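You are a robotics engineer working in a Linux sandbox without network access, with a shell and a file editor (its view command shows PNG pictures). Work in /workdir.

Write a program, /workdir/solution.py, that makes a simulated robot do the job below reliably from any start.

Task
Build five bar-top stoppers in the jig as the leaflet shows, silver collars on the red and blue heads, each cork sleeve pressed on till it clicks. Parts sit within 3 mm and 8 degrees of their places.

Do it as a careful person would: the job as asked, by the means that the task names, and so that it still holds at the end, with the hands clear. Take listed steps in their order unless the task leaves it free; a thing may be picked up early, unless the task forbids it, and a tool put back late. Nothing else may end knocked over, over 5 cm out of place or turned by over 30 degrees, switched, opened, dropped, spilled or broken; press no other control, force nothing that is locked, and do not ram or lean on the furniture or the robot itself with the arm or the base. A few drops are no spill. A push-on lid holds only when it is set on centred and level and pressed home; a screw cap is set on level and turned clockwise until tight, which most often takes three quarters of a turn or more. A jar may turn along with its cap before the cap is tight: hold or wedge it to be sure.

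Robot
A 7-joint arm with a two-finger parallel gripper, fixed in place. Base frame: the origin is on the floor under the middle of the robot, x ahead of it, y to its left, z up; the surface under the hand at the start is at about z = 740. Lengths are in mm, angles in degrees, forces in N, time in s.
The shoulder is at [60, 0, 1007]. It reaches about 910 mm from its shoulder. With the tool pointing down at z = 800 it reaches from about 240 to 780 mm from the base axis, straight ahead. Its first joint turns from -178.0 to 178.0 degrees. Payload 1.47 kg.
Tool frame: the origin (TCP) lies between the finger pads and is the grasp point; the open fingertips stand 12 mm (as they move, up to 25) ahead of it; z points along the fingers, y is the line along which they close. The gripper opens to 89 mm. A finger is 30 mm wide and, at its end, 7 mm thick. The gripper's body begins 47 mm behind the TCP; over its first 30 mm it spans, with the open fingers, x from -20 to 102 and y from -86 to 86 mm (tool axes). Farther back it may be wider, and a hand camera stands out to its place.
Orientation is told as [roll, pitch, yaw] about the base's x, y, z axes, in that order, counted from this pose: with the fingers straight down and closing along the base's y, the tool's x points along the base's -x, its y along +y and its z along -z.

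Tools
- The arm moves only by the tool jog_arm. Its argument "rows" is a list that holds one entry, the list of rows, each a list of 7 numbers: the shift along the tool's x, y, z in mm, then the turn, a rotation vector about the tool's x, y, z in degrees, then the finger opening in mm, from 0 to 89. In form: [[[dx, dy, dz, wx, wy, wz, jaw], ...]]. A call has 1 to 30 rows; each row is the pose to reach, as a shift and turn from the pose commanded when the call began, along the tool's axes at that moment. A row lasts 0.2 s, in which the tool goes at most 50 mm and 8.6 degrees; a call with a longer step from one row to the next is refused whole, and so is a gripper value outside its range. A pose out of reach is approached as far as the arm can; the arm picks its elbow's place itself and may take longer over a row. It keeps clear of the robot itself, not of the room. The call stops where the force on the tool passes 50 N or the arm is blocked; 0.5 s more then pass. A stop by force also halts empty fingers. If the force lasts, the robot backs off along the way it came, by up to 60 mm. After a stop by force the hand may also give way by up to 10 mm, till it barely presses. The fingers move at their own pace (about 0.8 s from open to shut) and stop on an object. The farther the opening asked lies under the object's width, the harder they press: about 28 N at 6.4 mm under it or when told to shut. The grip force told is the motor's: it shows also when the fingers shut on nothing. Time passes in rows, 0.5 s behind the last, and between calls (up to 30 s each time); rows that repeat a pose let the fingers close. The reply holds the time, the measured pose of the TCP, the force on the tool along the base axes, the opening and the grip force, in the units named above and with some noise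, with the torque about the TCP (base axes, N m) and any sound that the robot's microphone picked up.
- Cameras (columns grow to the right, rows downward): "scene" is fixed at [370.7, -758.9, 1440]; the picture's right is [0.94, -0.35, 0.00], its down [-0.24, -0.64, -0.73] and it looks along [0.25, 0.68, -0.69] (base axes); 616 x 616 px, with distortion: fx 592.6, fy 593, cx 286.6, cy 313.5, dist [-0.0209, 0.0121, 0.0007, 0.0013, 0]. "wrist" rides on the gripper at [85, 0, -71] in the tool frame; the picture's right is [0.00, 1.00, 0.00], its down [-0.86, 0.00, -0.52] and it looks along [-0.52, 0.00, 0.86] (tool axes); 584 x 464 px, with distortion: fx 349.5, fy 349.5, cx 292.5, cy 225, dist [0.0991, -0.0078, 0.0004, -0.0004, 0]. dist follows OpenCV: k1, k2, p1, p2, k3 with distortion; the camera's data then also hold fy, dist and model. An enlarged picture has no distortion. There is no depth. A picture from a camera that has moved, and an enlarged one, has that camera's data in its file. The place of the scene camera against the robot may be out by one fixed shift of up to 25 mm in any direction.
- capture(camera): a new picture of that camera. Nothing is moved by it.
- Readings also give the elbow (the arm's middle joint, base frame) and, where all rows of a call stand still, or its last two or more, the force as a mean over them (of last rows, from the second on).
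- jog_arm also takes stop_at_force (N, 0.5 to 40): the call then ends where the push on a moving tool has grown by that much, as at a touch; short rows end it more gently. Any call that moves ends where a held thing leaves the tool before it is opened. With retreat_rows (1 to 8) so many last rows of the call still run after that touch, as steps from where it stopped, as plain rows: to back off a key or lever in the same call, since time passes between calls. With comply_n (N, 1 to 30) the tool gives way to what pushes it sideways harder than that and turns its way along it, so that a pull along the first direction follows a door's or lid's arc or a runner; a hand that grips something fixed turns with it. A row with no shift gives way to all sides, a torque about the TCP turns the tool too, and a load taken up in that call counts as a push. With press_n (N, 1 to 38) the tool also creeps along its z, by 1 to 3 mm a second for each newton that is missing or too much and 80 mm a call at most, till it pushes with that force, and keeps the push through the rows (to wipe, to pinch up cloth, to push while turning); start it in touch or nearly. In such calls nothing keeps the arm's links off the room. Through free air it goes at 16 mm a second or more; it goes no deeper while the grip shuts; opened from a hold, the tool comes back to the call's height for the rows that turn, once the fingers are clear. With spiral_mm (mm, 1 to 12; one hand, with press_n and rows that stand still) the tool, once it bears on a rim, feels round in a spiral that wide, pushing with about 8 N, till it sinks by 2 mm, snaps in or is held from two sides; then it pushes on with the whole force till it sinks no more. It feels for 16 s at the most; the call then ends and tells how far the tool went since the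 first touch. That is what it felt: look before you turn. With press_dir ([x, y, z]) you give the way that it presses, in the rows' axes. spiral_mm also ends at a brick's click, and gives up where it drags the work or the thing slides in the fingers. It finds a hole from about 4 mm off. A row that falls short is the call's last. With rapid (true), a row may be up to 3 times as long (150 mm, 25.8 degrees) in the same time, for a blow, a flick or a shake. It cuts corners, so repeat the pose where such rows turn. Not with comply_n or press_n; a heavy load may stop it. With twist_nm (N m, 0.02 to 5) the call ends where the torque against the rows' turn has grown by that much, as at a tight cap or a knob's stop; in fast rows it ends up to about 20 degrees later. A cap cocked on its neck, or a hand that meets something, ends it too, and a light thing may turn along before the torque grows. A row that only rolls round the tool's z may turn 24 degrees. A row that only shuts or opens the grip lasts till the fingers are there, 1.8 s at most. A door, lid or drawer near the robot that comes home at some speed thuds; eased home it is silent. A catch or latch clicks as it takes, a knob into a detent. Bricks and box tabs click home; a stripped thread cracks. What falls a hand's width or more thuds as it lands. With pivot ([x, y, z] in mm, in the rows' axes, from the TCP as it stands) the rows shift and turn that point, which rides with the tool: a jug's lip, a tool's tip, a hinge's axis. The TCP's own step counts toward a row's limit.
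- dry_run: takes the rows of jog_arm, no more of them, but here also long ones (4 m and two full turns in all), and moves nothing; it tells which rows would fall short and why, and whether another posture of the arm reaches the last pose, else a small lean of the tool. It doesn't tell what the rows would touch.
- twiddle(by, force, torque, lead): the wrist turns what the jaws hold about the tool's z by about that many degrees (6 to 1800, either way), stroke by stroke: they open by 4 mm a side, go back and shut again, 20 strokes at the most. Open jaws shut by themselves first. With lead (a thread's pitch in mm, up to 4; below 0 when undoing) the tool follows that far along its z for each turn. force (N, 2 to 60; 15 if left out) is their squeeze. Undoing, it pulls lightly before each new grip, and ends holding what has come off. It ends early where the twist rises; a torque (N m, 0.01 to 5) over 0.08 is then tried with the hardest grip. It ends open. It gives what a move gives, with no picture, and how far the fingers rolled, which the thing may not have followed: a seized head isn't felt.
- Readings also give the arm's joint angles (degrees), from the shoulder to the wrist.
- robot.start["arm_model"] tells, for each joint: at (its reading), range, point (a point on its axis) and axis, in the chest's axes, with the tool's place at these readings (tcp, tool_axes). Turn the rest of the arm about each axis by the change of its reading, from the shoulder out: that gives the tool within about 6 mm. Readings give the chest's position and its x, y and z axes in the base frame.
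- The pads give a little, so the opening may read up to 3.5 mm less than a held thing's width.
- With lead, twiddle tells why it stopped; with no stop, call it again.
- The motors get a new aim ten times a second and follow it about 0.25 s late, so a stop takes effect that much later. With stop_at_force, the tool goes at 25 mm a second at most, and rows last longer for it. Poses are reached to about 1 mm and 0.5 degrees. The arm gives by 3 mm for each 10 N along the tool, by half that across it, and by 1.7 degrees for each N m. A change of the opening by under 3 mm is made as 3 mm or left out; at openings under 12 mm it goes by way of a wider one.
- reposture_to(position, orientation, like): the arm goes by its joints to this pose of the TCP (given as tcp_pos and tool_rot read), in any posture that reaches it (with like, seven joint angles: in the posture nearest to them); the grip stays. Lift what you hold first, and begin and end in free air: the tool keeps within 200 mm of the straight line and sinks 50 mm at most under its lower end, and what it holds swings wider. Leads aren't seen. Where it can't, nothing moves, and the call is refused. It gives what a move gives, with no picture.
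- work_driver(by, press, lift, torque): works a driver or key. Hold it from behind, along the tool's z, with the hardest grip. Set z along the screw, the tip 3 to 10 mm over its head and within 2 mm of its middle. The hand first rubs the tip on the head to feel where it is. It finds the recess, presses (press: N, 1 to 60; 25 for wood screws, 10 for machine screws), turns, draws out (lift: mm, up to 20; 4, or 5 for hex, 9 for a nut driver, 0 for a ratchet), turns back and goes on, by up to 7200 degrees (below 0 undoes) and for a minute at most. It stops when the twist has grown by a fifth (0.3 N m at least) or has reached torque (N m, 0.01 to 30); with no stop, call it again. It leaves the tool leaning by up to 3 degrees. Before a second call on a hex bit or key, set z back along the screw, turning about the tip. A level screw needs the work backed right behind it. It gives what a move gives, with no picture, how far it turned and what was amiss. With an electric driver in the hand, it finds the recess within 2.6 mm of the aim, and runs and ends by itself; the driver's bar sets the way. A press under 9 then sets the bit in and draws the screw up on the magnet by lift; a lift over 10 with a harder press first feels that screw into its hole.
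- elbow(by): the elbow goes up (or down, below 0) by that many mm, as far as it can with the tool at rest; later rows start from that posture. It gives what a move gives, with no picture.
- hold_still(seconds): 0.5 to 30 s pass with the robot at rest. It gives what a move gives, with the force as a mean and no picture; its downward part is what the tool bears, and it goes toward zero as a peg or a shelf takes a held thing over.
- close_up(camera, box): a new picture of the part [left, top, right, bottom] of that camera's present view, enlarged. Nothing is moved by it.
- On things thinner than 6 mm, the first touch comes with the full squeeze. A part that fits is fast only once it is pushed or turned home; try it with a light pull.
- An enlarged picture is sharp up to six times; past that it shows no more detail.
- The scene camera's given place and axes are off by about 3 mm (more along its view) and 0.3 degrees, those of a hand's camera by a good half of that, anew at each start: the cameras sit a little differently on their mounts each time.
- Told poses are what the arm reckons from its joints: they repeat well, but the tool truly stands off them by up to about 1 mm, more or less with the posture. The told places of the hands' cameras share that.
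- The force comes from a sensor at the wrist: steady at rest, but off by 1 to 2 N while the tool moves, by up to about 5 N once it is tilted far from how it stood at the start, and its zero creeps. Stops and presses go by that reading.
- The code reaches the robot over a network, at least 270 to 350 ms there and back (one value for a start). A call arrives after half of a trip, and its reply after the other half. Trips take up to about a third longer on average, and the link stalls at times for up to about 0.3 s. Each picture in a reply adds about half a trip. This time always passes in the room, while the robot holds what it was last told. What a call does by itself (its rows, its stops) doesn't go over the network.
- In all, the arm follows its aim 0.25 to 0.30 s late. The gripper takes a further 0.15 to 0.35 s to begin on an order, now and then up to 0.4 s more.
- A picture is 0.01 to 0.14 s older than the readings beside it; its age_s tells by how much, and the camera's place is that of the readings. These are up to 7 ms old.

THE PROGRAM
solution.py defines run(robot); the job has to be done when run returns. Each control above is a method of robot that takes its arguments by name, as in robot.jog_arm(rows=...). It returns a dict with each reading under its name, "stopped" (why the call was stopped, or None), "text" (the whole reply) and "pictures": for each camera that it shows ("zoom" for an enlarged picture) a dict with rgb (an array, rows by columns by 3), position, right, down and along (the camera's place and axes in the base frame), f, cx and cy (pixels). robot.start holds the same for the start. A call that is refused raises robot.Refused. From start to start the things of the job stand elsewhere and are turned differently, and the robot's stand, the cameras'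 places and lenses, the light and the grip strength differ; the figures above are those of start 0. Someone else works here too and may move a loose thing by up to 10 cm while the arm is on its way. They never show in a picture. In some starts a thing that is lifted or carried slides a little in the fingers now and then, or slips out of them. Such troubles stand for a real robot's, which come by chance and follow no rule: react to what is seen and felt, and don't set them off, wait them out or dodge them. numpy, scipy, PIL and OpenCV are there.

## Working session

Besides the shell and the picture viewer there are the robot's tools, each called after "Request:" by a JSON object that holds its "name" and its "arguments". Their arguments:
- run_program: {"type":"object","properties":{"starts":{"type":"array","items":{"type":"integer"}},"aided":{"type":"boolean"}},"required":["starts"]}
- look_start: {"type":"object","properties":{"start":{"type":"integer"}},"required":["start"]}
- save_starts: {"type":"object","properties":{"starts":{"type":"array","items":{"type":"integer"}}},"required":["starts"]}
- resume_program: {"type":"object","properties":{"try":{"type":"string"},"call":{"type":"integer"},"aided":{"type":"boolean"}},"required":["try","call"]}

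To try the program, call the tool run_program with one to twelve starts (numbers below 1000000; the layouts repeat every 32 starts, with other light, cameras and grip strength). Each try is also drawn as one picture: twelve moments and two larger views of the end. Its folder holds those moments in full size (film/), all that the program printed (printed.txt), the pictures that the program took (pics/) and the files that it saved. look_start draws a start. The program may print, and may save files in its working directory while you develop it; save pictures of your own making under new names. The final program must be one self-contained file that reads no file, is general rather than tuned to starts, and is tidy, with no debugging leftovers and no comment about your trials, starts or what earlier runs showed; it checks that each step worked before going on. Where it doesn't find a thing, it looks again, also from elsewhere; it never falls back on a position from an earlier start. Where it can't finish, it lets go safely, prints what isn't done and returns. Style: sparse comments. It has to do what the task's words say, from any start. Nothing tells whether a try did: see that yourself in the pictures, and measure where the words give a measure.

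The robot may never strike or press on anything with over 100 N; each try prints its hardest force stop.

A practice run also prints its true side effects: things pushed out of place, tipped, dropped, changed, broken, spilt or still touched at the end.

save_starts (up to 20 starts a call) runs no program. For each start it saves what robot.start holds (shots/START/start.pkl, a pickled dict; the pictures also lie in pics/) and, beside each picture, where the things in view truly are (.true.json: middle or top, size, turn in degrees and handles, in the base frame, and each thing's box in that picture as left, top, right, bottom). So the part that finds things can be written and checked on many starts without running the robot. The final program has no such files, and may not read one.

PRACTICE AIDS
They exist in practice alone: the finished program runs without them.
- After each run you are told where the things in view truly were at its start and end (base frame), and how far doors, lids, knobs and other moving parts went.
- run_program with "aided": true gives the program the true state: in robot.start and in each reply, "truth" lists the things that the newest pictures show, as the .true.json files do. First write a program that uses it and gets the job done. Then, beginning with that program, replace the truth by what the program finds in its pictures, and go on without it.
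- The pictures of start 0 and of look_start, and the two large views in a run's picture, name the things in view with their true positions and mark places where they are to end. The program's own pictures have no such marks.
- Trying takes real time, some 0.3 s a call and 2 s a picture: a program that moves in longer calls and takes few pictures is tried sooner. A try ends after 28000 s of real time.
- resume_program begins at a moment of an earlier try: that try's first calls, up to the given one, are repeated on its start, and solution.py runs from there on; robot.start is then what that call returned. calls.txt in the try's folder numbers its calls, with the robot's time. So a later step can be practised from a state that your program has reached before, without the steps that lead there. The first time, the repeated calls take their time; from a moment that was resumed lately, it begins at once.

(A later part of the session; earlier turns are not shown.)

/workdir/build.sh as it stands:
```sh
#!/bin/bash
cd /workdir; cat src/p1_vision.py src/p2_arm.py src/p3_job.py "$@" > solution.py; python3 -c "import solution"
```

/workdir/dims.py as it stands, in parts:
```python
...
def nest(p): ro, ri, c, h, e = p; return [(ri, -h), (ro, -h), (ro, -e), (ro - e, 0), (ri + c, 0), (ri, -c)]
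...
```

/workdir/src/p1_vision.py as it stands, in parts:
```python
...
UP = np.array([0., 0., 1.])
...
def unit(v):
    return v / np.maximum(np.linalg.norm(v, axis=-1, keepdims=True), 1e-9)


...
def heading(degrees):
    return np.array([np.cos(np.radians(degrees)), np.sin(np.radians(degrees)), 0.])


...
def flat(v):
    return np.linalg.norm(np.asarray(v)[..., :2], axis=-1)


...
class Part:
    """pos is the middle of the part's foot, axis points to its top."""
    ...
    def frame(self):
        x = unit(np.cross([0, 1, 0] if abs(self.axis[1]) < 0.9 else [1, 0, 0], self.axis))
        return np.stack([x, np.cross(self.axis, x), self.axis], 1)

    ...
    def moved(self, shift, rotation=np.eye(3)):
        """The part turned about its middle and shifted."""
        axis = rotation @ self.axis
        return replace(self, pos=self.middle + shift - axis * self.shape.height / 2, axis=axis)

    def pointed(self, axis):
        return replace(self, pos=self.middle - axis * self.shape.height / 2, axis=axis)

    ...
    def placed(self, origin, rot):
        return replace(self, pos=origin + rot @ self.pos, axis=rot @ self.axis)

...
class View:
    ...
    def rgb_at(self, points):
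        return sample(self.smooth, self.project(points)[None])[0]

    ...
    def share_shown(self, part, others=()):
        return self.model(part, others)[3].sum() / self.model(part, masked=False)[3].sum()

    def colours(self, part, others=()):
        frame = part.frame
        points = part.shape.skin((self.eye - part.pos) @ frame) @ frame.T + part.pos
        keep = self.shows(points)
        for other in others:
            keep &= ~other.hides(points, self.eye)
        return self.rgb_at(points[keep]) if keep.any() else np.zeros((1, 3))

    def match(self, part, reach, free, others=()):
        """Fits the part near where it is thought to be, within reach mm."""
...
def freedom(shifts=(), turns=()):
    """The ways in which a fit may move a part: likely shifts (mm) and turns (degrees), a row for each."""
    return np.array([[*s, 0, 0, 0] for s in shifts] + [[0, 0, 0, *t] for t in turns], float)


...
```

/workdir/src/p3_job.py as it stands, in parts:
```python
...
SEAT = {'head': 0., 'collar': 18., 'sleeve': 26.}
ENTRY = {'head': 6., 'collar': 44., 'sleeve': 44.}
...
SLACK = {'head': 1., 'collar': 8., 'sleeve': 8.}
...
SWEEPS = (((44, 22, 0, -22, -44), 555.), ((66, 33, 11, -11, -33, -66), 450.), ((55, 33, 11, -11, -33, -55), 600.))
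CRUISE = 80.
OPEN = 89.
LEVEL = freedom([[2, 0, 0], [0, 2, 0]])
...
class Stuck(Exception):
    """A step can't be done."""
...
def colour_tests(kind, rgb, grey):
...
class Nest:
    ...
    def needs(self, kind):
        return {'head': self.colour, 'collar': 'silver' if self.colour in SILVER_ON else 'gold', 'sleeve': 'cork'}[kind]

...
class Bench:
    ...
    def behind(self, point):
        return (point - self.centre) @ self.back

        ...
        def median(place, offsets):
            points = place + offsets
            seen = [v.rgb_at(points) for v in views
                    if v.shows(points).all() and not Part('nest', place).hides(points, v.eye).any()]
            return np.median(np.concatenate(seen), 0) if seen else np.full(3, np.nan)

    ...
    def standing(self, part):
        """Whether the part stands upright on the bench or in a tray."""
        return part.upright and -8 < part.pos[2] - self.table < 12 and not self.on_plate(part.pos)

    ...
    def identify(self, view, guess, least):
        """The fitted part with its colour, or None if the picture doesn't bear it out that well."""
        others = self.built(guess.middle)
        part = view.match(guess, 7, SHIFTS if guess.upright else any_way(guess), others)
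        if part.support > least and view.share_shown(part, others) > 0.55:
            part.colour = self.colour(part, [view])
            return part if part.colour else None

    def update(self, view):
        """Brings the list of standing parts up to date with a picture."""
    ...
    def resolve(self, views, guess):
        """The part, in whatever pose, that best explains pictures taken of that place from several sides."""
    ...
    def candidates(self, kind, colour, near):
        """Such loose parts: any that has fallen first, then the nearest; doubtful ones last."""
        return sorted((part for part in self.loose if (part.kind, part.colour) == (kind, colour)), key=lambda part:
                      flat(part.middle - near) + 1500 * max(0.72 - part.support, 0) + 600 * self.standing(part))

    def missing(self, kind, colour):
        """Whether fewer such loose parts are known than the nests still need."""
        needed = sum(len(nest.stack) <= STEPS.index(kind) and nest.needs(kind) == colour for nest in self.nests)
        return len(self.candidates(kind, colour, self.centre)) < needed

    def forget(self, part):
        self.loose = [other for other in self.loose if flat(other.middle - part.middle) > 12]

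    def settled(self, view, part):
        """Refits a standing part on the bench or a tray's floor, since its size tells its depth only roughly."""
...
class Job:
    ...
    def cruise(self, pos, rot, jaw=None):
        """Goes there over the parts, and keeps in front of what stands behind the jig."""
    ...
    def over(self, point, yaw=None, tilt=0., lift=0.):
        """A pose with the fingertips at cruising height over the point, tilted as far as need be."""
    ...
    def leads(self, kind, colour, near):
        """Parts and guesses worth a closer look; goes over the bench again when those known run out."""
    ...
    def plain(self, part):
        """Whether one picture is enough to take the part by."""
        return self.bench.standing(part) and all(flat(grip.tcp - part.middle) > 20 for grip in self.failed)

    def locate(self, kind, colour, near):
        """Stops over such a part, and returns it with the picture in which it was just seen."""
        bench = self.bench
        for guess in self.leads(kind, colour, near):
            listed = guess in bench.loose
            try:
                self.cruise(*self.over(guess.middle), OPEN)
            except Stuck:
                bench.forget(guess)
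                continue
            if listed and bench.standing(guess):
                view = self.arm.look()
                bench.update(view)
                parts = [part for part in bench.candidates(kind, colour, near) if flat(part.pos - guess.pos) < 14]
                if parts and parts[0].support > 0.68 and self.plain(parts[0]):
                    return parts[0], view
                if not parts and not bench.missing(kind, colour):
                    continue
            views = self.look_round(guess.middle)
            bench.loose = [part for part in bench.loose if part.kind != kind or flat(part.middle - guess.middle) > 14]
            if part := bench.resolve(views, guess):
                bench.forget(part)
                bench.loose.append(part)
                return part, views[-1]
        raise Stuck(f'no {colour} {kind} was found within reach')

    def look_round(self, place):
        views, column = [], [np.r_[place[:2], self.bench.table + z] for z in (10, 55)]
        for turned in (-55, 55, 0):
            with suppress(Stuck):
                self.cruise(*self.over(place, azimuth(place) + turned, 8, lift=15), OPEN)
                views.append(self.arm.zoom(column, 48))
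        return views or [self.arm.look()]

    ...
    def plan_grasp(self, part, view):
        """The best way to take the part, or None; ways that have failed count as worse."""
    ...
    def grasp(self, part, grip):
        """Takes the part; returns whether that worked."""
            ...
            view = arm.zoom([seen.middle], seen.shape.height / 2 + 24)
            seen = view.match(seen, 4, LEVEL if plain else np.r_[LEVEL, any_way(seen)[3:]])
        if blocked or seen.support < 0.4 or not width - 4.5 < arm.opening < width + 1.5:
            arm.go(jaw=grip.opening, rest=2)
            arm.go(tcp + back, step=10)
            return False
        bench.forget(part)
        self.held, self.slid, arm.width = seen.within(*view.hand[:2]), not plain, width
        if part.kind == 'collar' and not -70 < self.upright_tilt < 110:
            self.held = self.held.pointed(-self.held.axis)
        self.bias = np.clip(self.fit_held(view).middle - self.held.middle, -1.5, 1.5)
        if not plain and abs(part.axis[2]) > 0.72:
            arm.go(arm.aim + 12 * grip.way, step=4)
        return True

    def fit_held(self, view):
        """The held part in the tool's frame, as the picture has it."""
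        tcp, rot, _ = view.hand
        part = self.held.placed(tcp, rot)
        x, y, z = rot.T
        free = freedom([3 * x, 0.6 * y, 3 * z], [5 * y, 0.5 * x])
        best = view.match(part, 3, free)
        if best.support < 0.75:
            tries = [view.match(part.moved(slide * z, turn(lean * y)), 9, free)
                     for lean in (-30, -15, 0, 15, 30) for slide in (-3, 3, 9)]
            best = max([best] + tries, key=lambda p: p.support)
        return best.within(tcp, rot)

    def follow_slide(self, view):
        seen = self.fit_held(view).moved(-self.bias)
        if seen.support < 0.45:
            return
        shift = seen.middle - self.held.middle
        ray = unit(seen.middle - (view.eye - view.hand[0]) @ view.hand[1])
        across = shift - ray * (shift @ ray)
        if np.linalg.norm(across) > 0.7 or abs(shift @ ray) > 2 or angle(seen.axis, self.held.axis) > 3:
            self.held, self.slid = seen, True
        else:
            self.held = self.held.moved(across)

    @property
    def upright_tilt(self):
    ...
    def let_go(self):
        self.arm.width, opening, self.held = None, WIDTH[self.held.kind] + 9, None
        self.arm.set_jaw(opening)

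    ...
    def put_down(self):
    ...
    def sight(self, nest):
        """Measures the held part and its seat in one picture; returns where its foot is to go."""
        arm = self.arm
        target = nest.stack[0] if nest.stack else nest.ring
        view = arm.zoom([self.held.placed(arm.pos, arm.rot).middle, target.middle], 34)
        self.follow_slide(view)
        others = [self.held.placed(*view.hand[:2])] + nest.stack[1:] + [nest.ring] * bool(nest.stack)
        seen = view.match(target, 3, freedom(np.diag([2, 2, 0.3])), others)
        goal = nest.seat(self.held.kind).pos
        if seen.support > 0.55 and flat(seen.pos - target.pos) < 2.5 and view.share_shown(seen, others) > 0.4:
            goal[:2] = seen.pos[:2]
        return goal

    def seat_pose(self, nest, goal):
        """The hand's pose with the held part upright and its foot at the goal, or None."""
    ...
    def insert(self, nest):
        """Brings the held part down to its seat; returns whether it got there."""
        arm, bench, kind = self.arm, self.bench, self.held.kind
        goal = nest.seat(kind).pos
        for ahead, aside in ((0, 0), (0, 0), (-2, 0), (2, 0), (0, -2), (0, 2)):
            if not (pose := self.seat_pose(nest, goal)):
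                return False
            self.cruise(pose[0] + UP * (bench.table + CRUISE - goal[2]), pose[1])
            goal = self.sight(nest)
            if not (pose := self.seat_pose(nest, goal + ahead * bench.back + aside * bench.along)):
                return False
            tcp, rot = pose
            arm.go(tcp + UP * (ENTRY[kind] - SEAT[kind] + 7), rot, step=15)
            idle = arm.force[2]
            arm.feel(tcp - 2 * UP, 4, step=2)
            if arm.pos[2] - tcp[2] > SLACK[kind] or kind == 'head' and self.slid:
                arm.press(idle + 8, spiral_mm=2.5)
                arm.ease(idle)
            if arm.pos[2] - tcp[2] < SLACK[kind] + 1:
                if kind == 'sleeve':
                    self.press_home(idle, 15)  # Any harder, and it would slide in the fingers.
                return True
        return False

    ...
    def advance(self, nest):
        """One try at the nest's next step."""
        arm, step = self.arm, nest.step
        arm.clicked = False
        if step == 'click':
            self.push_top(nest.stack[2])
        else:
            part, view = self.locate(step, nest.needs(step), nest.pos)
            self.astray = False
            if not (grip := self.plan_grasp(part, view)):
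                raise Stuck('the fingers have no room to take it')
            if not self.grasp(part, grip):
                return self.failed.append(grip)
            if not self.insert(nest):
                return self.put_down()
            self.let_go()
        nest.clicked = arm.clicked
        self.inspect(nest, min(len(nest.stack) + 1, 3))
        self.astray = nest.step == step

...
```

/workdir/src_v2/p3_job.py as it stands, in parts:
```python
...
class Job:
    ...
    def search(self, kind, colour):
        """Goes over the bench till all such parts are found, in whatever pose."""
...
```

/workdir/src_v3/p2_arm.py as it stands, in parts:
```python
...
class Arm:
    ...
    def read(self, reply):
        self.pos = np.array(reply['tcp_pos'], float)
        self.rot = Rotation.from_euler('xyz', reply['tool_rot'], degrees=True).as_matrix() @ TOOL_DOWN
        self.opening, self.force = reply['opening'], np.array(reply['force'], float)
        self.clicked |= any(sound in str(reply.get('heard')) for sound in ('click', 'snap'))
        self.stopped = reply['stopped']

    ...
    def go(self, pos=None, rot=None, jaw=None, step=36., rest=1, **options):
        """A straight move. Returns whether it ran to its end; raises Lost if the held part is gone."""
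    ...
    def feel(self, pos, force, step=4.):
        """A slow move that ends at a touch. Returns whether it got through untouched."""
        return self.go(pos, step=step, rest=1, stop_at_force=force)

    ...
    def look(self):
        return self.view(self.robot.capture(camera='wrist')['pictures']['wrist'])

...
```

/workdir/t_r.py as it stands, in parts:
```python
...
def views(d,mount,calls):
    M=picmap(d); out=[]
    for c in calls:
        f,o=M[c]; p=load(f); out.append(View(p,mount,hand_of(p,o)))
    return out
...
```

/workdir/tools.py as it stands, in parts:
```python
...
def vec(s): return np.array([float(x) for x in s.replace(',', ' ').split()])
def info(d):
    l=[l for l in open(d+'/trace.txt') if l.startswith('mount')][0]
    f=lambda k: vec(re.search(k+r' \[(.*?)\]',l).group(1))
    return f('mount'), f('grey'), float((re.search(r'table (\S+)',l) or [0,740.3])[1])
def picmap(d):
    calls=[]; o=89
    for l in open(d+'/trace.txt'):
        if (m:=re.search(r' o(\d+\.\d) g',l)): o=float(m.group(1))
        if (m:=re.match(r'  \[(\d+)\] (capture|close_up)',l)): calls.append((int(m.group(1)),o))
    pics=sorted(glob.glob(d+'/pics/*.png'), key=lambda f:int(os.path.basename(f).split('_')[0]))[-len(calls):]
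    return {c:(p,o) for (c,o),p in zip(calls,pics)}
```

View /workdir/o.png

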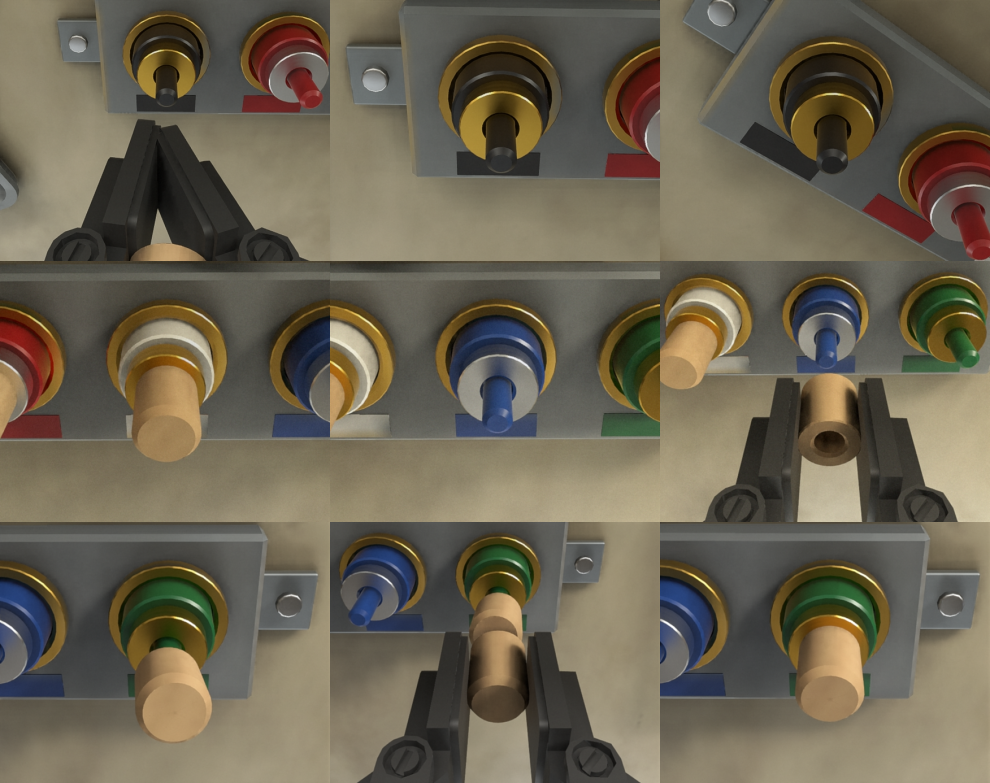

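```bash
cd /workdir && grep -a "^loose" runs/018_start78/trace.txt | tr '>' '\n' | grep sleeve | cut -c1-90; cat > t_h.py <<'E'
from t_r import *
rows=[]
for d in sorted(glob.glob('runs/01[4678]_*')):
    try: mount,grey,table=info(d)
    except IndexError: continue
    M=picmap(d); L=open(d+'/trace.txt').read().split('\n'); o=o0=None; last=None; tilt=None; prev=''
    for l in L:
        if (m:=re.search(r' o(\d+\.\d) g',l)): o=float(m.group(1))
        if (m:=re.match(r'  \[(\d+)\] close_up',l)): last=int(m.group(1)); tilt=(re.search(r'true sleeve .* tilt (\d+)',l) or [0,None])[1]
        if (m:=re.match(r'fit_held .*<(\w+) (\w+) \[(.*?)\] ax\[(.*?)\] s(\S+)>',l)):
            v=views(d,mount,[last])[0]; p=Part(m.group(1),vec(m.group(3)),vec(m.group(4)),m.group(2)).placed(*v.hand[:2])
            share=colour_tests(p.kind,v.colours(p),grey)[p.colour].mean()
            hole=None
            if p.kind=='sleeve':
                near=p if unit(v.eye-p.middle)@p.axis>0 else p.pointed(-p.axis)
                ring=np.array([heading(a) for a in range(0,360,30)])@near.frame.T; top=near.pos+25*near.axis
                hole=(np.median(v.rgb_at(top+2.5*ring).sum(1))/np.median(v.rgb_at(top+7.3*ring).sum(1)), abs(unit(v.eye-top)@p.axis), near is p)
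            rows.append([d[5:],last,p.kind,p.colour,float(m.group(5)),share,o,None,hole,tilt])
        if l.startswith('grasp') and l.endswith('True'): o0=o; rows[-1][7]=0.
        elif rows and rows[-1][7] is None and not l.startswith('fit_held'): rows[-1][7]=rows[-1][6]-o0
import pickle; pickle.dump(rows,open('tmp/held.pkl','wb'))
for key in sorted({(r[2],r[3]) for r in rows}):
    A=np.array([r[4:6]+[r[7]] for r in rows if (r[2],r[3])==key]); print(key,len(A),'sup',np.percentile(A[:,0],[0,2,50]),'col',np.percentile(A[:,1],[0,2,10,50]),'dopen',np.percentile(A[:,2],[0,1,50,100]))
print([ (r[0],r[1],r[2],r[4],round(r[5],2),round(r[7],1)) for r in rows if r[4]<0.68 or r[7]<-0.9])
H=[(r[8],r[9],r[0],r[1]) for r in rows if r[8]]
for name,sel in (('up, truly up',lambda h:h[0][2] and h[1] and int(h[1])<60),('up, truly down',lambda h:h[0][2] and h[1] and int(h[1])>120),('up, unknown',lambda h:h[0][2] and not h[1]),('lying',lambda h:h[0][2] and h[1] and 60<=int(h[1])<=120),('flipped',lambda h:not h[0][2])):
    A=np.array([h[0][:2] for h in H if sel(h)]).reshape(-1,2); print(name,len(A),len(A) and np.percentile(A[:,0],[0,1,10,50,90,100]),len(A) and np.percentile(A[:,1],[0,50,100]))
E
python3 t_h.py
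```

```text
, <sleeve cork [ 532.44 -222.55  746.03] ax[0. 0. 1.] s0.96
, <sleeve cork [ 539.51 -283.94  746.58] ax[0. 0. 1.] s0.98
, <sleeve cork [ 607.62 -243.77  746.38] ax[0. 0. 1.] s0.98
, <sleeve cork [ 546.75 -345.51  746.64] ax[0. 0. 1.] s0.97
, <sleeve cork [ 614.88 -307.44  746.6 ] ax[0. 0. 1.] s0.97
('collar', 'gold') 195 sup [0.85 0.89 0.94] col [1. 1. 1. 1.] dopen [-0.7  -0.42  0.    0.  ]
('collar', 'silver') 125 sup [0.78 0.78 0.92] col [0.42 0.66 0.9  1.  ] dopen [-0.5  -0.45  0.    0.  ]
('head', 'black') 60 sup [0.85 0.86 0.91] col [0.88 0.91 0.94 1.  ] dopen [0. 0. 0. 0.]
('head', 'blue') 60 sup [0.83 0.83 0.91] col [0.29 0.3  0.31 0.37] dopen [0. 0. 0. 0.]
('head', 'green') 70 sup [0.83 0.83 0.9 ] col [0.27 0.29 0.31 0.34] dopen [-0.2  -0.06  0.    0.  ]
('head', 'red') 65 sup [0.82 0.85 0.91] col [0.3  0.3  0.31 0.37] dopen [0. 0. 0. 0.]
('head', 'white') 69 sup [0.81 0.81 0.91] col [0.   0.   0.06 0.19] dopen [0. 0. 0. 0.]
('sleeve', 'cork') 576 sup [0.56 0.85 0.94] col [0.   0.9  0.95 1.  ] dopen [-1.6 -0.5  0.   0. ]
[('018_start69', 379, 'sleeve', 0.56, np.float64(0.0), -1.6)]
up, truly up 222 [0.61 0.69 0.89 0.99 1.08 1.19] [0.64 0.68 0.98]
up, truly down 138 [0.58 0.6  0.64 0.82 0.98 1.58] [0.61 0.65 0.72]
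up, unknown 160 [0.83 0.86 0.97 1.05 1.11 1.24] [0.64 0.67 0.88]
lying 56 [0.85 0.91 0.97 1.04 1.11 1.23] [0.14 0.8  0.84]
flipped 0 0 0
```

```bash
cd /workdir && cat > t_u.py <<'E'
from t_r import *
from multiprocessing import Pool
def work(d):
    rows=[]
    try: mount,grey,table=info(d)
    except IndexError: return rows
    last=tilt=None; L=open(d+'/trace.txt').read().split('\n')
    for i,l in enumerate(L):
        if (m:=re.match(r'  \[(\d+)\] close_up',l)): last=int(m.group(1)); tilt=(re.search(r'true sleeve .* tilt (\d+)',l) or [0,None])[1]
        if (m:=re.match(r'fit_held .*<(sleeve) (\w+) \[(.*?)\] ax\[(.*?)\] s(\S+)>',l)) and L[i+1].startswith('grasp'):
            v=views(d,mount,[last])[0]; p=Part(m.group(1),vec(m.group(3)),vec(m.group(4)),m.group(2)).placed(*v.hand[:2])
            x,y,z=v.hand[1].T; free=freedom([3*x,0.6*y,3*z],[5*y,0.5*x])
            a,b=v.match(p,3,free),v.match(p.pointed(-p.axis),3,free)
            rows.append((d[5:],last,tilt,p.axis[2],a.support,b.support))
    return rows
if __name__=='__main__':
    R=sum(Pool(2).map(work,sorted(glob.glob('runs/01[4678]_*'))),[])
    for name,sel in (('truly up',lambda r:r[3]>0.7 and r[2] and int(r[2])<60),('truly down',lambda r:r[3]>0.7 and r[2] and int(r[2])>120),('unknown',lambda r:r[3]>0.7 and not r[2]),('lying',lambda r:r[3]<=0.7)):
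        A=np.array([r[4:] for r in R if sel(r)]); print(name,len(A),'own',np.percentile(A[:,0],[0,50,100]),'flip',np.percentile(A[:,1],[0,50,100]),'diff',np.percentile(A[:,1]-A[:,0],[0,5,50,95,100]))
E
python3 t_u.py
```

```text
truly up 96 own [0.8  0.96 0.98] flip [0.73 0.82 0.87] diff [-0.18 -0.17 -0.13 -0.09 -0.08]
truly down 19 own [0.75 0.88 0.9 ] flip [0.87 0.93 0.95] diff [0.02 0.02 0.05 0.09 0.14]
unknown 80 own [0.94 0.97 0.98] flip [0.78 0.82 0.88] diff [-0.18 -0.17 -0.14 -0.11 -0.09]
lying 28 own [0.86 0.94 0.98] flip [0.71 0.82 0.88] diff [-0.22 -0.19 -0.13 -0.09 -0.08]
```

```bash
cd /workdir && python3 - <<'E'
def sub(path, a, b):
    s = open(path).read(); assert s.count(a) == 1, (a, s.count(a)); open(path, 'w').write(s.replace(a, b))
J = 'src/p3_job.py'
sub(J, "CRUISE = 80.\n", "# The leaflet, with its drawings of the parts, stands farther behind the jig than this.\nDEPTH = 220.\nCRUISE = 80.\n")
sub(J, "        if part.support > least and view.share_shown(part, others) > 0.55:\n",
       "        if part.support > least and self.behind(part.middle) < DEPTH and view.share_shown(part, others) > 0.55:\n")
sub(J, """        return len(self.candidates(kind, colour, self.centre)) < needed
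""", """        return sum(part.support > 0.7 for part in self.candidates(kind, colour, self.centre)) < needed
""")
sub(J, "Whether fewer such loose parts are known than", "Whether fewer such loose parts are surely known than")
sub(J, """        \"\"\"Stops over such a part, and returns it with the picture in which it was just seen.\"\"\"
        bench = self.bench
        for guess in self.leads(kind, colour, near):
            listed = guess in bench.loose
            try:
                self.cruise(*self.over(guess.middle), OPEN)
            except Stuck:
                bench.forget(guess)
                continue
            if listed and bench.standing(guess):
                view = self.arm.look()
                bench.update(view)
                parts = [part for part in bench.candidates(kind, colour, near) if flat(part.pos - guess.pos) < 14]
                if parts and parts[0].support > 0.68 and self.plain(parts[0]):
                    return parts[0], view
                if not parts and not bench.missing(kind, colour):
                    continue
            views = self.look_round(guess.middle)
            bench.loose = [part for part in bench.loose if part.kind != kind or flat(part.middle - guess.middle) > 14]
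            if part := bench.resolve(views, guess):
                bench.forget(part)
                bench.loose.append(part)
                return part, views[-1]
        raise Stuck(f'no {colour} {kind} was found within reach')
""", """        \"\"\"Stops over such a part, and returns it with a way to take it.\"\"\"
        for guess in self.leads(kind, colour, near):
            part = None
            with suppress(Stuck):
                part, view = self.confirm(guess)
            if part and (grip := self.plan_grasp(part, view)):
                return part, grip
            self.bench.forget(part or guess)
        raise Stuck(f'no {colour} {kind} was found where the fingers can take it')

    def confirm(self, guess):
        \"\"\"Goes to look at a guess; returns the part that is there, or None, and the last picture.\"\"\"
        bench, wanted = self.bench, (guess.kind, guess.colour)
        self.cruise(*self.over(guess.middle), OPEN)
        if guess in bench.loose and bench.standing(guess):
            view = self.arm.look()
            bench.update(view)
            parts = [part for part in bench.candidates(*wanted, guess.pos) if flat(part.pos - guess.pos) < 14]
            if parts and parts[0].support > 0.68 and self.plain(parts[0]):
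                return parts[0], view
            if not parts and not bench.missing(*wanted):
                return None, view
        views = self.look_round(guess.middle)
        if part := bench.resolve(views, guess):
            bench.forget(guess)
            bench.forget(part)
            bench.loose.append(part)
        return part, views[-1]
""")
sub(J, """        self.loose = [other for other in self.loose if flat(other.middle - part.middle) > 12]
""", """        self.loose = [other for other in self.loose
                      if flat(other.middle - part.middle) > (15 if other.kind == part.kind else 8)]
""")
sub(J, """        if part.kind == 'collar' and not -70 < self.upright_tilt < 110:
            self.held = self.held.pointed(-self.held.axis)
        self.bias = np.clip(self.fit_held(view).middle - self.held.middle, -1.5, 1.5)
""", """        if self.held_reversed(view):
            self.held = self.held.pointed(-self.held.axis)
        self.bias = np.clip(self.fit_held(view, self.held).middle - self.held.middle, -1.5, 1.5)
""")
sub(J, """    def fit_held(self, view):
        \"\"\"The held part in the tool's frame, as the picture has it.\"\"\"
        tcp, rot, _ = view.hand
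        part = self.held.placed(tcp, rot)
""", """    def held_reversed(self, view):
        \"\"\"Whether the held part's other end is to count as its top. A collar fits either way up.\"\"\"
        held = self.held
        if held.kind == 'sleeve':
            own, other = (self.fit_held(view, held.pointed(way * held.axis)).support for way in (1, -1))
            return other > own + 0.03 * held.axis[2]
        return held.kind == 'collar' and not -70 < self.upright_tilt < 110

    def fit_held(self, view, guess):
        \"\"\"The held part in the tool's frame, as the picture has it.\"\"\"
        tcp, rot, _ = view.hand
        part = guess.placed(tcp, rot)
""")
sub(J, """    def follow_slide(self, view):
        seen = self.fit_held(view).moved(-self.bias)
        if seen.support < 0.45:
            return
""", """    def follow_slide(self, view):
        \"\"\"Brings the held part's pose up to date; returns whether it is seen between the fingertips.\"\"\"
        seen = self.fit_held(view, self.held).moved(-self.bias)
        if seen.support < 0.65:
            return False
""")
sub(J, """            self.held = self.held.moved(across)
""", """            self.held = self.held.moved(across)
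        return True
""")
sub(J, "returns where its foot is to go.", "returns where its foot is to go, or None.")
sub(J, """        self.follow_slide(view)
        others =""", """        if not self.follow_slide(view):
            return None
        others =""")
sub(J, """            if not (pose := self.seat_pose(nest, goal + ahead * bench.back + aside * bench.along)):
                return False
            tcp, rot = pose
            arm.go(tcp + UP * (ENTRY[kind] - SEAT[kind] + 7), rot, step=15)
            idle = arm.force[2]
            arm.feel(tcp - 2 * UP, 4, step=2)
            if arm.pos[2] - tcp[2] > SLACK[kind] or""", """            if goal is None or not (pose := self.seat_pose(nest, goal + ahead * bench.back + aside * bench.along)):
                return False
            tcp, rot = pose
            entry = tcp + UP * (ENTRY[kind] - SEAT[kind])
            if not arm.go(entry + 7 * UP, rot, step=5, stop_at_force=8):
                continue
            idle = arm.force[2]
            arm.feel(tcp - 2 * UP, 4, step=2)
            if arm.pos[2] > entry[2] + 4.5:
                continue
            if arm.pos[2] - tcp[2] > SLACK[kind] or""")
sub(J, """            part, view = self.locate(step, nest.needs(step), nest.pos)
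            self.astray = False
            if not (grip := self.plan_grasp(part, view)):
                raise Stuck('the fingers have no room to take it')
            if not self.grasp(part, grip):
                return self.failed.append(grip)
            if not self.insert(nest):
                return self.put_down()
            self.let_go()
""", """            part, grip = self.locate(step, nest.needs(step), nest.pos)
            self.astray = False
            if not self.grasp(part, grip):
                return self.failed.append(grip)
            if self.insert(nest):
                self.let_go()
            else:
                self.put_down()
""")
E
./build.sh src/dev.py && sed -n '/def leads/,/def plain/p;/def advance/,/def release/p' src/p3_job.py
```

```text
    def leads(self, kind, colour, near):
        """Parts and guesses worth a closer look; goes over the bench again when those known run out."""
        bench = self.bench
        for sweep in (None, *SWEEPS):
            if sweep:
                bench.overview = list(self.survey(*sweep))
                for view in bench.overview:
                    bench.update(view)
                if bench.missing(kind, colour):
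                    yield from bench.suspects(bench.overview, kind, colour)[:4]
            if sweep is SWEEPS[-1] or not (self.astray and bench.missing(kind, colour)):
                for _ in range(4):
                    yield from bench.candidates(kind, colour, near)[:1]

    def plain(self, part):
    def advance(self, nest):
        """One try at the nest's next step."""
        arm, step = self.arm, nest.step
        arm.clicked = False
        if step == 'click':
            self.push_top(nest.stack[2])
        else:
            part, grip = self.locate(step, nest.needs(step), nest.pos)
            self.astray = False
            if not self.grasp(part, grip):
                return self.failed.append(grip)
            if self.insert(nest):
                self.let_go()
            else:
                self.put_down()
        nest.clicked = arm.clicked
        self.inspect(nest, min(len(nest.stack) + 1, 3))
        self.astray = nest.step == step

    def inspect_all(self):
        for nest in self.bench.nests:
            self.inspect(nest, len(nest.stack))

    def build(self):
        """Works through the steps in order, always at a nest that lags, and looks the row over at the end."""
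        nests, tries = self.bench.nests, Counter()

        def waiting():
            return [nest for nest in nests if nest.step and tries[nest, nest.step] < 10]

        while waiting():
            nest = min(waiting(), key=lambda n: -1 if n.step == 'click' else len(n.stack))
            step = nest.step
            tries[nest, step] += 3 if step == 'click' else 1
            try:
                self.release()
                self.advance(nest)
            except Lost:
                self.held, self.astray = None, True
                self.inspect_all()
            except Stuck as trouble:
                print(f'The {step} of the {nest.colour} stopper: {trouble}.')
                tries[nest, step] += 3
            if not waiting():
                self.release()
                self.inspect_all()

    def release(self):
```

```bash
cd /workdir && ./build.sh src/dev.py src/drop.py && python3 -m pyflakes solution.py 2>/dev/null | head
```

```text
(no output)
```

Request:
{"name": "run_program", "arguments": {"starts": [47,69,70,75,78,64,66], "aided": true}}

```text
start 47: the program ran to its end; ended at 1761 s after 747 calls; force stops 0; side effects: none; picture: runs/019_start47/film.png
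truly, at the start (base frame, mm): stopper head middle [644.0, 181.0, 766.0], turned -100.0 degrees; stopper collar middle [472.0, -405.0, 744.0], turned 129.0 degrees; stopper head middle [557.0, 101.0, 766.0], turned -100.0 degrees; stopper collar middle [480.0, -167.0, 744.0], turned -16.0 degrees; stopper head middle [579.0, 223.0, 766.0], turned -100.0 degrees; stopper collar middle [423.0, -221.0, 744.0], turned -137.0 degrees; stopper head middle [633.0, 118.0, 766.0], turned -100.0 degrees; stopper collar middle [503.0, -97.0, 744.0], turned 66.0 degrees; stopper head middle [568.0, 162.0, 766.0], turned -100.0 degrees; stopper collar middle [708.0, -135.0, 744.0], turned 151.0 degrees; cork sleeve middle [602.0, -389.0, 756.0], turned -81.0 degrees; cork sleeve middle [611.0, -451.0, 756.0], turned -81.0 degrees; cork sleeve middle [621.0, -512.0, 756.0], turned -81.0 degrees; cork sleeve middle [677.0, -408.0, 756.0], turned -81.0 degrees; cork sleeve middle [687.0, -471.0, 756.0], turned -81.0 degrees; head tray middle [603.0, 155.0, 747.0], turned -100.0 degrees
truly, at the end (base frame, mm): stopper head middle [585.0, -14.0, 776.0], turned -105.0 degrees; stopper collar middle [585.0, -14.0, 776.0], turned 150.0 degrees; stopper head middle [585.0, -72.0, 776.0], turned -31.0 degrees; stopper collar middle [585.0, -188.0, 776.0], turned 53.0 degrees; stopper head middle [585.0, -130.0, 776.0], turned -125.0 degrees; stopper collar middle [585.0, -246.0, 776.0], turned -47.0 degrees; stopper head middle [585.0, -188.0, 776.0], turned -108.0 degrees; stopper collar middle [585.0, -72.0, 776.0], turned 28.0 degrees; stopper head middle [585.0, -246.0, 776.0], turned -126.0 degrees; stopper collar middle [585.0, -130.0, 776.0], turned -143.0 degrees; cork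 sleeve middle [585.0, -246.0, 793.0], turned 125.0 degrees; cork sleeve middle [585.0, -130.0, 793.0], turned -112.0 degrees; cork sleeve middle [585.0, -14.0, 793.0], turned 148.0 degrees; cork sleeve middle [585.0, -188.0, 793.0], turned -77.0 degrees; cork sleeve middle [585.0, -72.0, 793.0], turned -111.0 degrees; leaflet middle [872.0, -148.0, 873.0], turned -88.0 degrees
All five stoppers are built, and each sleeve clicked.

start 69: the program ran to its end; ended at 2472 s after 1014 calls; force stops 0; side effects: none; picture: runs/019_start69/film.png
truly, at the start (base frame, mm): stopper head middle [530.0, 509.0, 766.0], turned -66.0 degrees; stopper collar middle [453.0, 185.0, 744.0], turned -167.0 degrees; stopper head middle [502.0, 394.0, 766.0], turned -66.0 degrees; stopper collar middle [773.0, -155.0, 744.0], turned 58.0 degrees; stopper head middle [452.0, 508.0, 766.0], turned -66.0 degrees; stopper collar middle [740.0, 349.0, 744.0], turned -156.0 degrees; stopper head middle [556.0, 451.0, 766.0], turned -66.0 degrees; stopper collar middle [666.0, 489.0, 744.0], turned 134.0 degrees; stopper head middle [477.0, 451.0, 766.0], turned -66.0 degrees; stopper collar middle [478.0, 79.0, 744.0], turned 110.0 degrees; cork sleeve middle [432.0, -145.0, 756.0], turned -60.0 degrees; cork sleeve middle [463.0, -198.0, 756.0], turned -60.0 degrees; cork sleeve middle [493.0, -252.0, 756.0], turned -60.0 degrees; cork sleeve middle [509.0, -135.0, 756.0], turned -60.0 degrees; cork sleeve middle [541.0, -190.0, 756.0], turned -60.0 degrees; sleeve tray middle [494.0, -180.0, 747.0], turned -60.0 degrees
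truly, at the end (base frame, mm): stopper head middle [585.0, 236.0, 776.0], turned -118.0 degrees; stopper collar middle [585.0, 236.0, 776.0], turned -132.0 degrees; stopper head middle [585.0, 178.0, 776.0], turned -98.0 degrees; stopper collar middle [585.0, 62.0, 776.0], turned 76.0 degrees; stopper head middle [585.0, 120.0, 776.0], turned -116.0 degrees; stopper collar middle [585.0, 4.0, 776.0], turned -134.0 degrees; stopper head middle [585.0, 62.0, 776.0], turned -111.0 degrees; stopper collar middle [585.0, 177.0, 776.0], turned 67.0 degrees; stopper head middle [585.0, 4.0, 776.0], turned -149.0 degrees; stopper collar middle [585.0, 120.0, 776.0], turned 150.0 degrees; cork sleeve middle [432.0, -145.0, 756.0], turned -60.0 degrees; cork sleeve middle [463.0, -198.0, 756.0], turned -60.0 degrees; cork sleeve middle [493.0, -252.0, 756.0], turned -60.0 degrees; cork sleeve middle [556.0, 208.0, 764.0], turned 85.0 degrees; cork sleeve middle [541.0, -190.0, 756.0], turned -60.0 degrees; leaflet middle [878.0, 154.0, 873.0], turned -89.0 degrees
Not done: black stopper: sleeve; red stopper: sleeve; white stopper: sleeve; blue stopper: sleeve; green stopper: sleeve

start 70: the program ran to its end; ended at 1475 s after 640 calls; force stops 0; side effects: none; picture: runs/019_start70/film.png
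truly, at the start (base frame, mm): stopper head middle [580.0, 324.0, 766.0], turned -65.0 degrees; stopper collar middle [517.0, -127.0, 744.0], turned -7.0 degrees; stopper head middle [554.0, 208.0, 766.0], turned -65.0 degrees; stopper collar middle [712.0, -48.0, 744.0], turned -32.0 degrees; stopper head middle [502.0, 321.0, 766.0], turned -65.0 degrees; stopper collar middle [722.0, 40.0, 744.0], turned -35.0 degrees; stopper head middle [607.0, 266.0, 766.0], turned -65.0 degrees; stopper collar middle [530.0, 1.0, 744.0], turned 49.0 degrees; stopper head middle [528.0, 265.0, 766.0], turned -65.0 degrees; stopper collar middle [433.0, -178.0, 744.0], turned 116.0 degrees; cork sleeve middle [541.0, -359.0, 756.0], turned -102.0 degrees; cork sleeve middle [528.0, -419.0, 756.0], turned -102.0 degrees; cork sleeve middle [515.0, -480.0, 756.0], turned -102.0 degrees; cork sleeve middle [605.0, -403.0, 756.0], turned -102.0 degrees; cork sleeve middle [592.0, -466.0, 756.0], turned -102.0 degrees; head tray middle [561.0, 280.0, 747.0], turned -65.0 degrees
truly, at the end (base frame, mm): stopper head middle [635.0, 36.0, 776.0], turned -86.0 degrees; stopper collar middle [635.0, -80.0, 776.0], turned 73.0 degrees; stopper head middle [635.0, -22.0, 776.0], turned 168.0 degrees; stopper collar middle [635.0, -22.0, 776.0], turned 17.0 degrees; stopper head middle [635.0, -80.0, 776.0], turned -93.0 degrees; stopper collar middle [635.0, 36.0, 776.0], turned 19.0 degrees; stopper head middle [635.0, -138.0, 776.0], turned -83.0 degrees; stopper collar middle [635.0, -138.0, 776.0], turned 144.0 degrees; stopper head middle [635.0, -196.0, 776.0], turned -88.0 degrees; stopper collar middle [635.0, -196.0, 776.0], turned 142.0 degrees; cork sleeve middle [635.0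, 36.0, 793.0], turned -38.0 degrees; cork sleeve middle [635.0, -80.0, 793.0], turned 100.0 degrees; cork sleeve middle [635.0, -196.0, 793.0], turned -143.0 degrees; cork sleeve middle [635.0, -22.0, 793.0], turned -112.0 degrees; cork sleeve middle [635.0, -138.0, 793.0], turned -101.0 degrees; leaflet middle [895.0, -51.0, 873.0], turned -80.0 degrees
All five stoppers are built, and each sleeve clicked.

start 75: the program ran to its end; ended at 1859 s after 784 calls; force stops 0; side effects: none; picture: runs/019_start75/film.png
truly, at the start (base frame, mm): stopper head middle [573.0, 281.0, 766.0], turned -73.0 degrees; stopper collar middle [746.0, -162.0, 744.0], turned 82.0 degrees; stopper head middle [532.0, 170.0, 766.0], turned -73.0 degrees; stopper collar middle [746.0, -233.0, 744.0], turned -22.0 degrees; stopper head middle [495.0, 289.0, 766.0], turned -73.0 degrees; stopper collar middle [562.0, -25.0, 744.0], turned 12.0 degrees; stopper head middle [592.0, 220.0, 766.0], turned -73.0 degrees; stopper collar middle [722.0, -94.0, 744.0], turned 55.0 degrees; stopper head middle [513.0, 229.0, 766.0], turned -73.0 degrees; stopper collar middle [768.0, 17.0, 744.0], turned -90.0 degrees; cork sleeve middle [598.0, -367.0, 756.0], turned -125.0 degrees; cork sleeve middle [562.0, -418.0, 756.0], turned -125.0 degrees; cork sleeve middle [526.0, -468.0, 756.0], turned -125.0 degrees; cork sleeve middle [640.0, -433.0, 756.0], turned -125.0 degrees; cork sleeve middle [602.0, -486.0, 756.0], turned -125.0 degrees
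truly, at the end (base frame, mm): stopper head middle [635.0, 36.0, 776.0], turned -102.0 degrees; stopper collar middle [635.0, -196.0, 776.0], turned 153.0 degrees; stopper head middle [635.0, -22.0, 776.0], turned -90.0 degrees; stopper collar middle [635.0, -21.0, 776.0], turned 45.0 degrees; stopper head middle [635.0, -80.0, 776.0], turned -107.0 degrees; stopper collar middle [635.0, -80.0, 776.0], turned -2.0 degrees; stopper head middle [635.0, -138.0, 776.0], turned -78.0 degrees; stopper collar middle [635.0, -138.0, 776.0], turned 120.0 degrees; stopper head middle [635.0, -196.0, 776.0], turned -102.0 degrees; stopper collar middle [635.0, 36.0, 776.0], turned -132.0 degrees; cork sleeve middle [635.0, -196.0, 793.0], turned -132.0 degrees; cork sleeve middle [635.0, -138.0, 793.0], turned -140.0 degrees; cork sleeve middle [635.0, -22.0, 793.0], turned -173.0 degrees; cork sleeve middle [635.0, -80.0, 793.0], turned -132.0 degrees; cork sleeve middle [635.0, 36.0, 793.0], turned 69.0 degrees; leaflet middle [918.0, -65.0, 873.0], turned -92.0 degrees
All five stoppers are built, and each sleeve clicked.

start 78: the program ran to its end; ended at 2053 s after 828 calls; force stops 0; side effects: none; picture: runs/019_start78/film.png
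truly, at the start (base frame, mm): stopper head middle [623.0, 452.0, 766.0], turned -110.0 degrees; stopper collar middle [702.0, -192.0, 744.0], turned -106.0 degrees; stopper head middle [524.0, 388.0, 766.0], turned -110.0 degrees; stopper collar middle [684.0, -38.0, 744.0], turned -75.0 degrees; stopper head middle [566.0, 504.0, 766.0], turned -110.0 degrees; stopper collar middle [668.0, -108.0, 744.0], turned -46.0 degrees; stopper head middle [601.0, 391.0, 766.0], turned -110.0 degrees; stopper collar middle [431.0, 0.0, 744.0], turned 173.0 degrees; stopper head middle [545.0, 446.0, 766.0], turned -110.0 degrees; stopper collar middle [702.0, 188.0, 744.0], turned 134.0 degrees; cork sleeve middle [531.0, -222.0, 756.0], turned -84.0 degrees; cork sleeve middle [538.0, -284.0, 756.0], turned -84.0 degrees; cork sleeve middle [545.0, -346.0, 756.0], turned -84.0 degrees; cork sleeve middle [606.0, -244.0, 756.0], turned -84.0 degrees; cork sleeve middle [613.0, -308.0, 756.0], turned -84.0 degrees; sleeve tray middle [573.0, -280.0, 747.0], turned -84.0 degrees
truly, at the end (base frame, mm): stopper head middle [585.0, 186.0, 776.0], turned -139.0 degrees; stopper collar middle [586.0, -46.0, 776.0], turned -74.0 degrees; stopper head middle [585.0, 128.0, 776.0], turned -150.0 degrees; stopper collar middle [585.0, 127.0, 776.0], turned -14.0 degrees; stopper head middle [585.0, 70.0, 776.0], turned -150.0 degrees; stopper collar middle [585.0, 70.0, 776.0], turned 97.0 degrees; stopper head middle [585.0, 12.0, 776.0], turned -36.0 degrees; stopper collar middle [585.0, 12.0, 776.0], turned -107.0 degrees; stopper head middle [585.0, -46.0, 776.0], turned -149.0 degrees; stopper collar middle [585.0, 186.0, 776.0], turned 35.0 degrees; cork sleeve middle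 [585.0, 186.0, 793.0], turned -94.0 degrees; cork sleeve middle [585.0, -46.0, 793.0], turned -112.0 degrees; cork sleeve middle [586.0, -147.0, 750.0], turned -75.0 degrees; cork sleeve middle [585.0, 128.0, 793.0], turned -58.0 degrees; cork sleeve middle [585.0, 12.0, 793.0], turned -95.0 degrees; leaflet middle [856.0, 42.0, 873.0], turned -87.0 degrees
The head of the white stopper: no white head was found where the fingers can take it.
The head of the white stopper: no white head was found where the fingers can take it.
The head of the white stopper: no white head was found where the fingers can take it.
Not done: white stopper: head

start 64: the program crashed; ended at 444 s after 201 calls; force stops 0; side effects: bartop head green is still touched; picture: runs/019_start64/film.png
truly, at the start (base frame, mm): stopper head middle [667.0, 296.0, 766.0], turned -67.0 degrees; stopper collar middle [517.0, -76.0, 744.0], turned -47.0 degrees; stopper head middle [638.0, 181.0, 766.0], turned -67.0 degrees; stopper collar middle [762.0, -116.0, 744.0], turned 36.0 degrees; stopper head middle [589.0, 295.0, 766.0], turned -67.0 degrees; stopper collar middle [781.0, -7.0, 744.0], turned 73.0 degrees; stopper head middle [692.0, 237.0, 766.0], turned -67.0 degrees; stopper collar middle [737.0, -59.0, 744.0], turned 133.0 degrees; stopper head middle [613.0, 238.0, 766.0], turned -67.0 degrees; stopper collar middle [721.0, 0.0, 744.0], turned -89.0 degrees; cork sleeve middle [489.0, -371.0, 756.0], turned -77.0 degrees; cork sleeve middle [502.0, -432.0, 756.0], turned -77.0 degrees; cork sleeve middle [516.0, -492.0, 756.0], turned -77.0 degrees; cork sleeve middle [565.0, -385.0, 756.0], turned -77.0 degrees; cork sleeve middle [580.0, -447.0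, 756.0], turned -77.0 degrees; head tray middle [646.0, 252.0, 747.0], turned -67.0 degrees
truly, at the end (base frame, mm): stopper head middle [635.0, 36.0, 776.0], turned -90.0 degrees; stopper collar middle [517.0, -76.0, 744.0], turned -47.0 degrees; stopper head middle [635.0, -22.0, 776.0], turned -88.0 degrees; stopper collar middle [762.0, -116.0, 744.0], turned 36.0 degrees; stopper head middle [635.0, -80.0, 776.0], turned -95.0 degrees; stopper collar middle [781.0, -7.0, 744.0], turned 73.0 degrees; stopper head middle [635.0, -138.0, 776.0], turned -88.0 degrees; stopper collar middle [737.0, -59.0, 744.0], turned 133.0 degrees; stopper head middle [496.0, -9.0, 838.0], turned 134.0 degrees; stopper collar middle [721.0, 0.0, 744.0], turned -89.0 degrees; cork sleeve middle [489.0, -371.0, 756.0], turned -77.0 degrees; cork sleeve middle [502.0, -432.0, 756.0], turned -77.0 degrees; cork sleeve middle [516.0, -492.0, 756.0], turned -77.0 degrees; cork sleeve middle [565.0, -385.0, 756.0], turned -77.0 degrees; cork sleeve middle [580.0, -447.0, 756.0], turned -77.0 degrees; head tray middle [646.0, 252.0, 747.0], turned -67.0 degrees
Stopped: row 1 steps farther than a row can; nothing moved.
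Traceback (most recent call last):
  File "solution.py", line 1468, in run
    _run(_Spy(robot))
    ~~~~^^^^^^^^^^^^^
  File "solution.py", line 1394, in run
    job.withdraw()
    ~~~~~~~~~~~~^^
  File "solution.py", line 1376, in withdraw
    self.release()
    ~~~~~~~~~~~~^^
  File "solution.py", line 1370, in release
    self.put_down()
    ~~~~~~~~~~~~~^^
  File "solution.py", line 1439, in g
    try: r = f(self, *a, **k)
             ~^^^^^^^^^^^^^^^
  File "solution.py", line 1237, in put_down
    arm.feel(tcp - 6 * UP, 3, step=4)
    ~~~~~~~~^^^^^^^^^^^^^^^^^^^^^^^^^
  File "solution.py", line 531, in feel
    return self.go(pos, step=step, rest=1, stop_at_force=force)
           ~~~~~~~^^^^^^^^^^^^^^^^^^^^^^^^^^^^^^^^^^^^^^^^^^^^^
  File "solution.py", line 514, in go
    self.read(self.robot.jog_arm(rows=[[self.row(*pose) for pose in poses]], **options))
              ~~~~~~~~~~~~~~~~~~^^^^^^^^^^^^^^^^^^^^^^^^^^^^^^^^^^^^^^^^^^^^^^^^^^^^^^^
  File "solution.py", line 1410, in call
    r = getattr(s._r, name)(**kw); _N[0] += 1
Refused: row 1 steps farther than a row can; nothing moved

start 66: the program ran to its end; ended at 1565 s after 671 calls; force stops 0; side effects: none; picture: runs/019_start66/film.png
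truly, at the start (base frame, mm): stopper head middle [641.0, 435.0, 766.0], turned -93.0 degrees; stopper collar middle [794.0, -120.0, 744.0], turned -4.0 degrees; stopper head middle [564.0, 345.0, 766.0], turned -93.0 degrees; stopper collar middle [761.0, -40.0, 744.0], turned 169.0 degrees; stopper head middle [571.0, 469.0, 766.0], turned -93.0 degrees; stopper collar middle [554.0, 147.0, 744.0], turned -155.0 degrees; stopper head middle [637.0, 371.0, 766.0], turned -93.0 degrees; stopper collar middle [750.0, 281.0, 744.0], turned 121.0 degrees; stopper head middle [567.0, 407.0, 766.0], turned -93.0 degrees; stopper collar middle [775.0, 120.0, 744.0], turned -172.0 degrees; cork sleeve middle [494.0, -266.0, 756.0], turned -61.0 degrees; cork sleeve middle [523.0, -320.0, 756.0], turned -61.0 degrees; cork sleeve middle [553.0, -375.0, 756.0], turned -61.0 degrees; cork sleeve middle [571.0, -258.0, 756.0], turned -61.0 degrees; cork sleeve middle [602.0, -314.0, 756.0], turned -61.0 degrees; head tray middle [603.0, 405.0, 747.0], turned -93.0 degrees
truly, at the end (base frame, mm): stopper head middle [635.0, 186.0, 776.0], turned -116.0 degrees; stopper collar middle [635.0, -46.0, 776.0], turned 45.0 degrees; stopper head middle [635.0, 128.0, 776.0], turned 152.0 degrees; stopper collar middle [635.0, 12.0, 776.0], turned -164.0 degrees; stopper head middle [635.0, 70.0, 776.0], turned -136.0 degrees; stopper collar middle [635.0, 70.0, 776.0], turned -122.0 degrees; stopper head middle [635.0, 12.0, 776.0], turned -120.0 degrees; stopper collar middle [635.0, 128.0, 776.0], turned 137.0 degrees; stopper head middle [635.0, -46.0, 776.0], turned 180.0 degrees; stopper collar middle [635.0, 186.0, 776.0], turned -118.0 degrees; cork sleeve middle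 [635.0, 12.0, 793.0], turned -75.0 degrees; cork sleeve middle [635.0, 128.0, 793.0], turned -74.0 degrees; cork sleeve middle [635.0, 186.0, 793.0], turned 106.0 degrees; cork sleeve middle [635.0, -46.0, 793.0], turned -66.0 degrees; cork sleeve middle [635.0, 70.0, 793.0], turned -49.0 degrees; leaflet middle [927.0, 105.0, 873.0], turned -92.0 degrees
All five stoppers are built, and each sleeve clicked.
```

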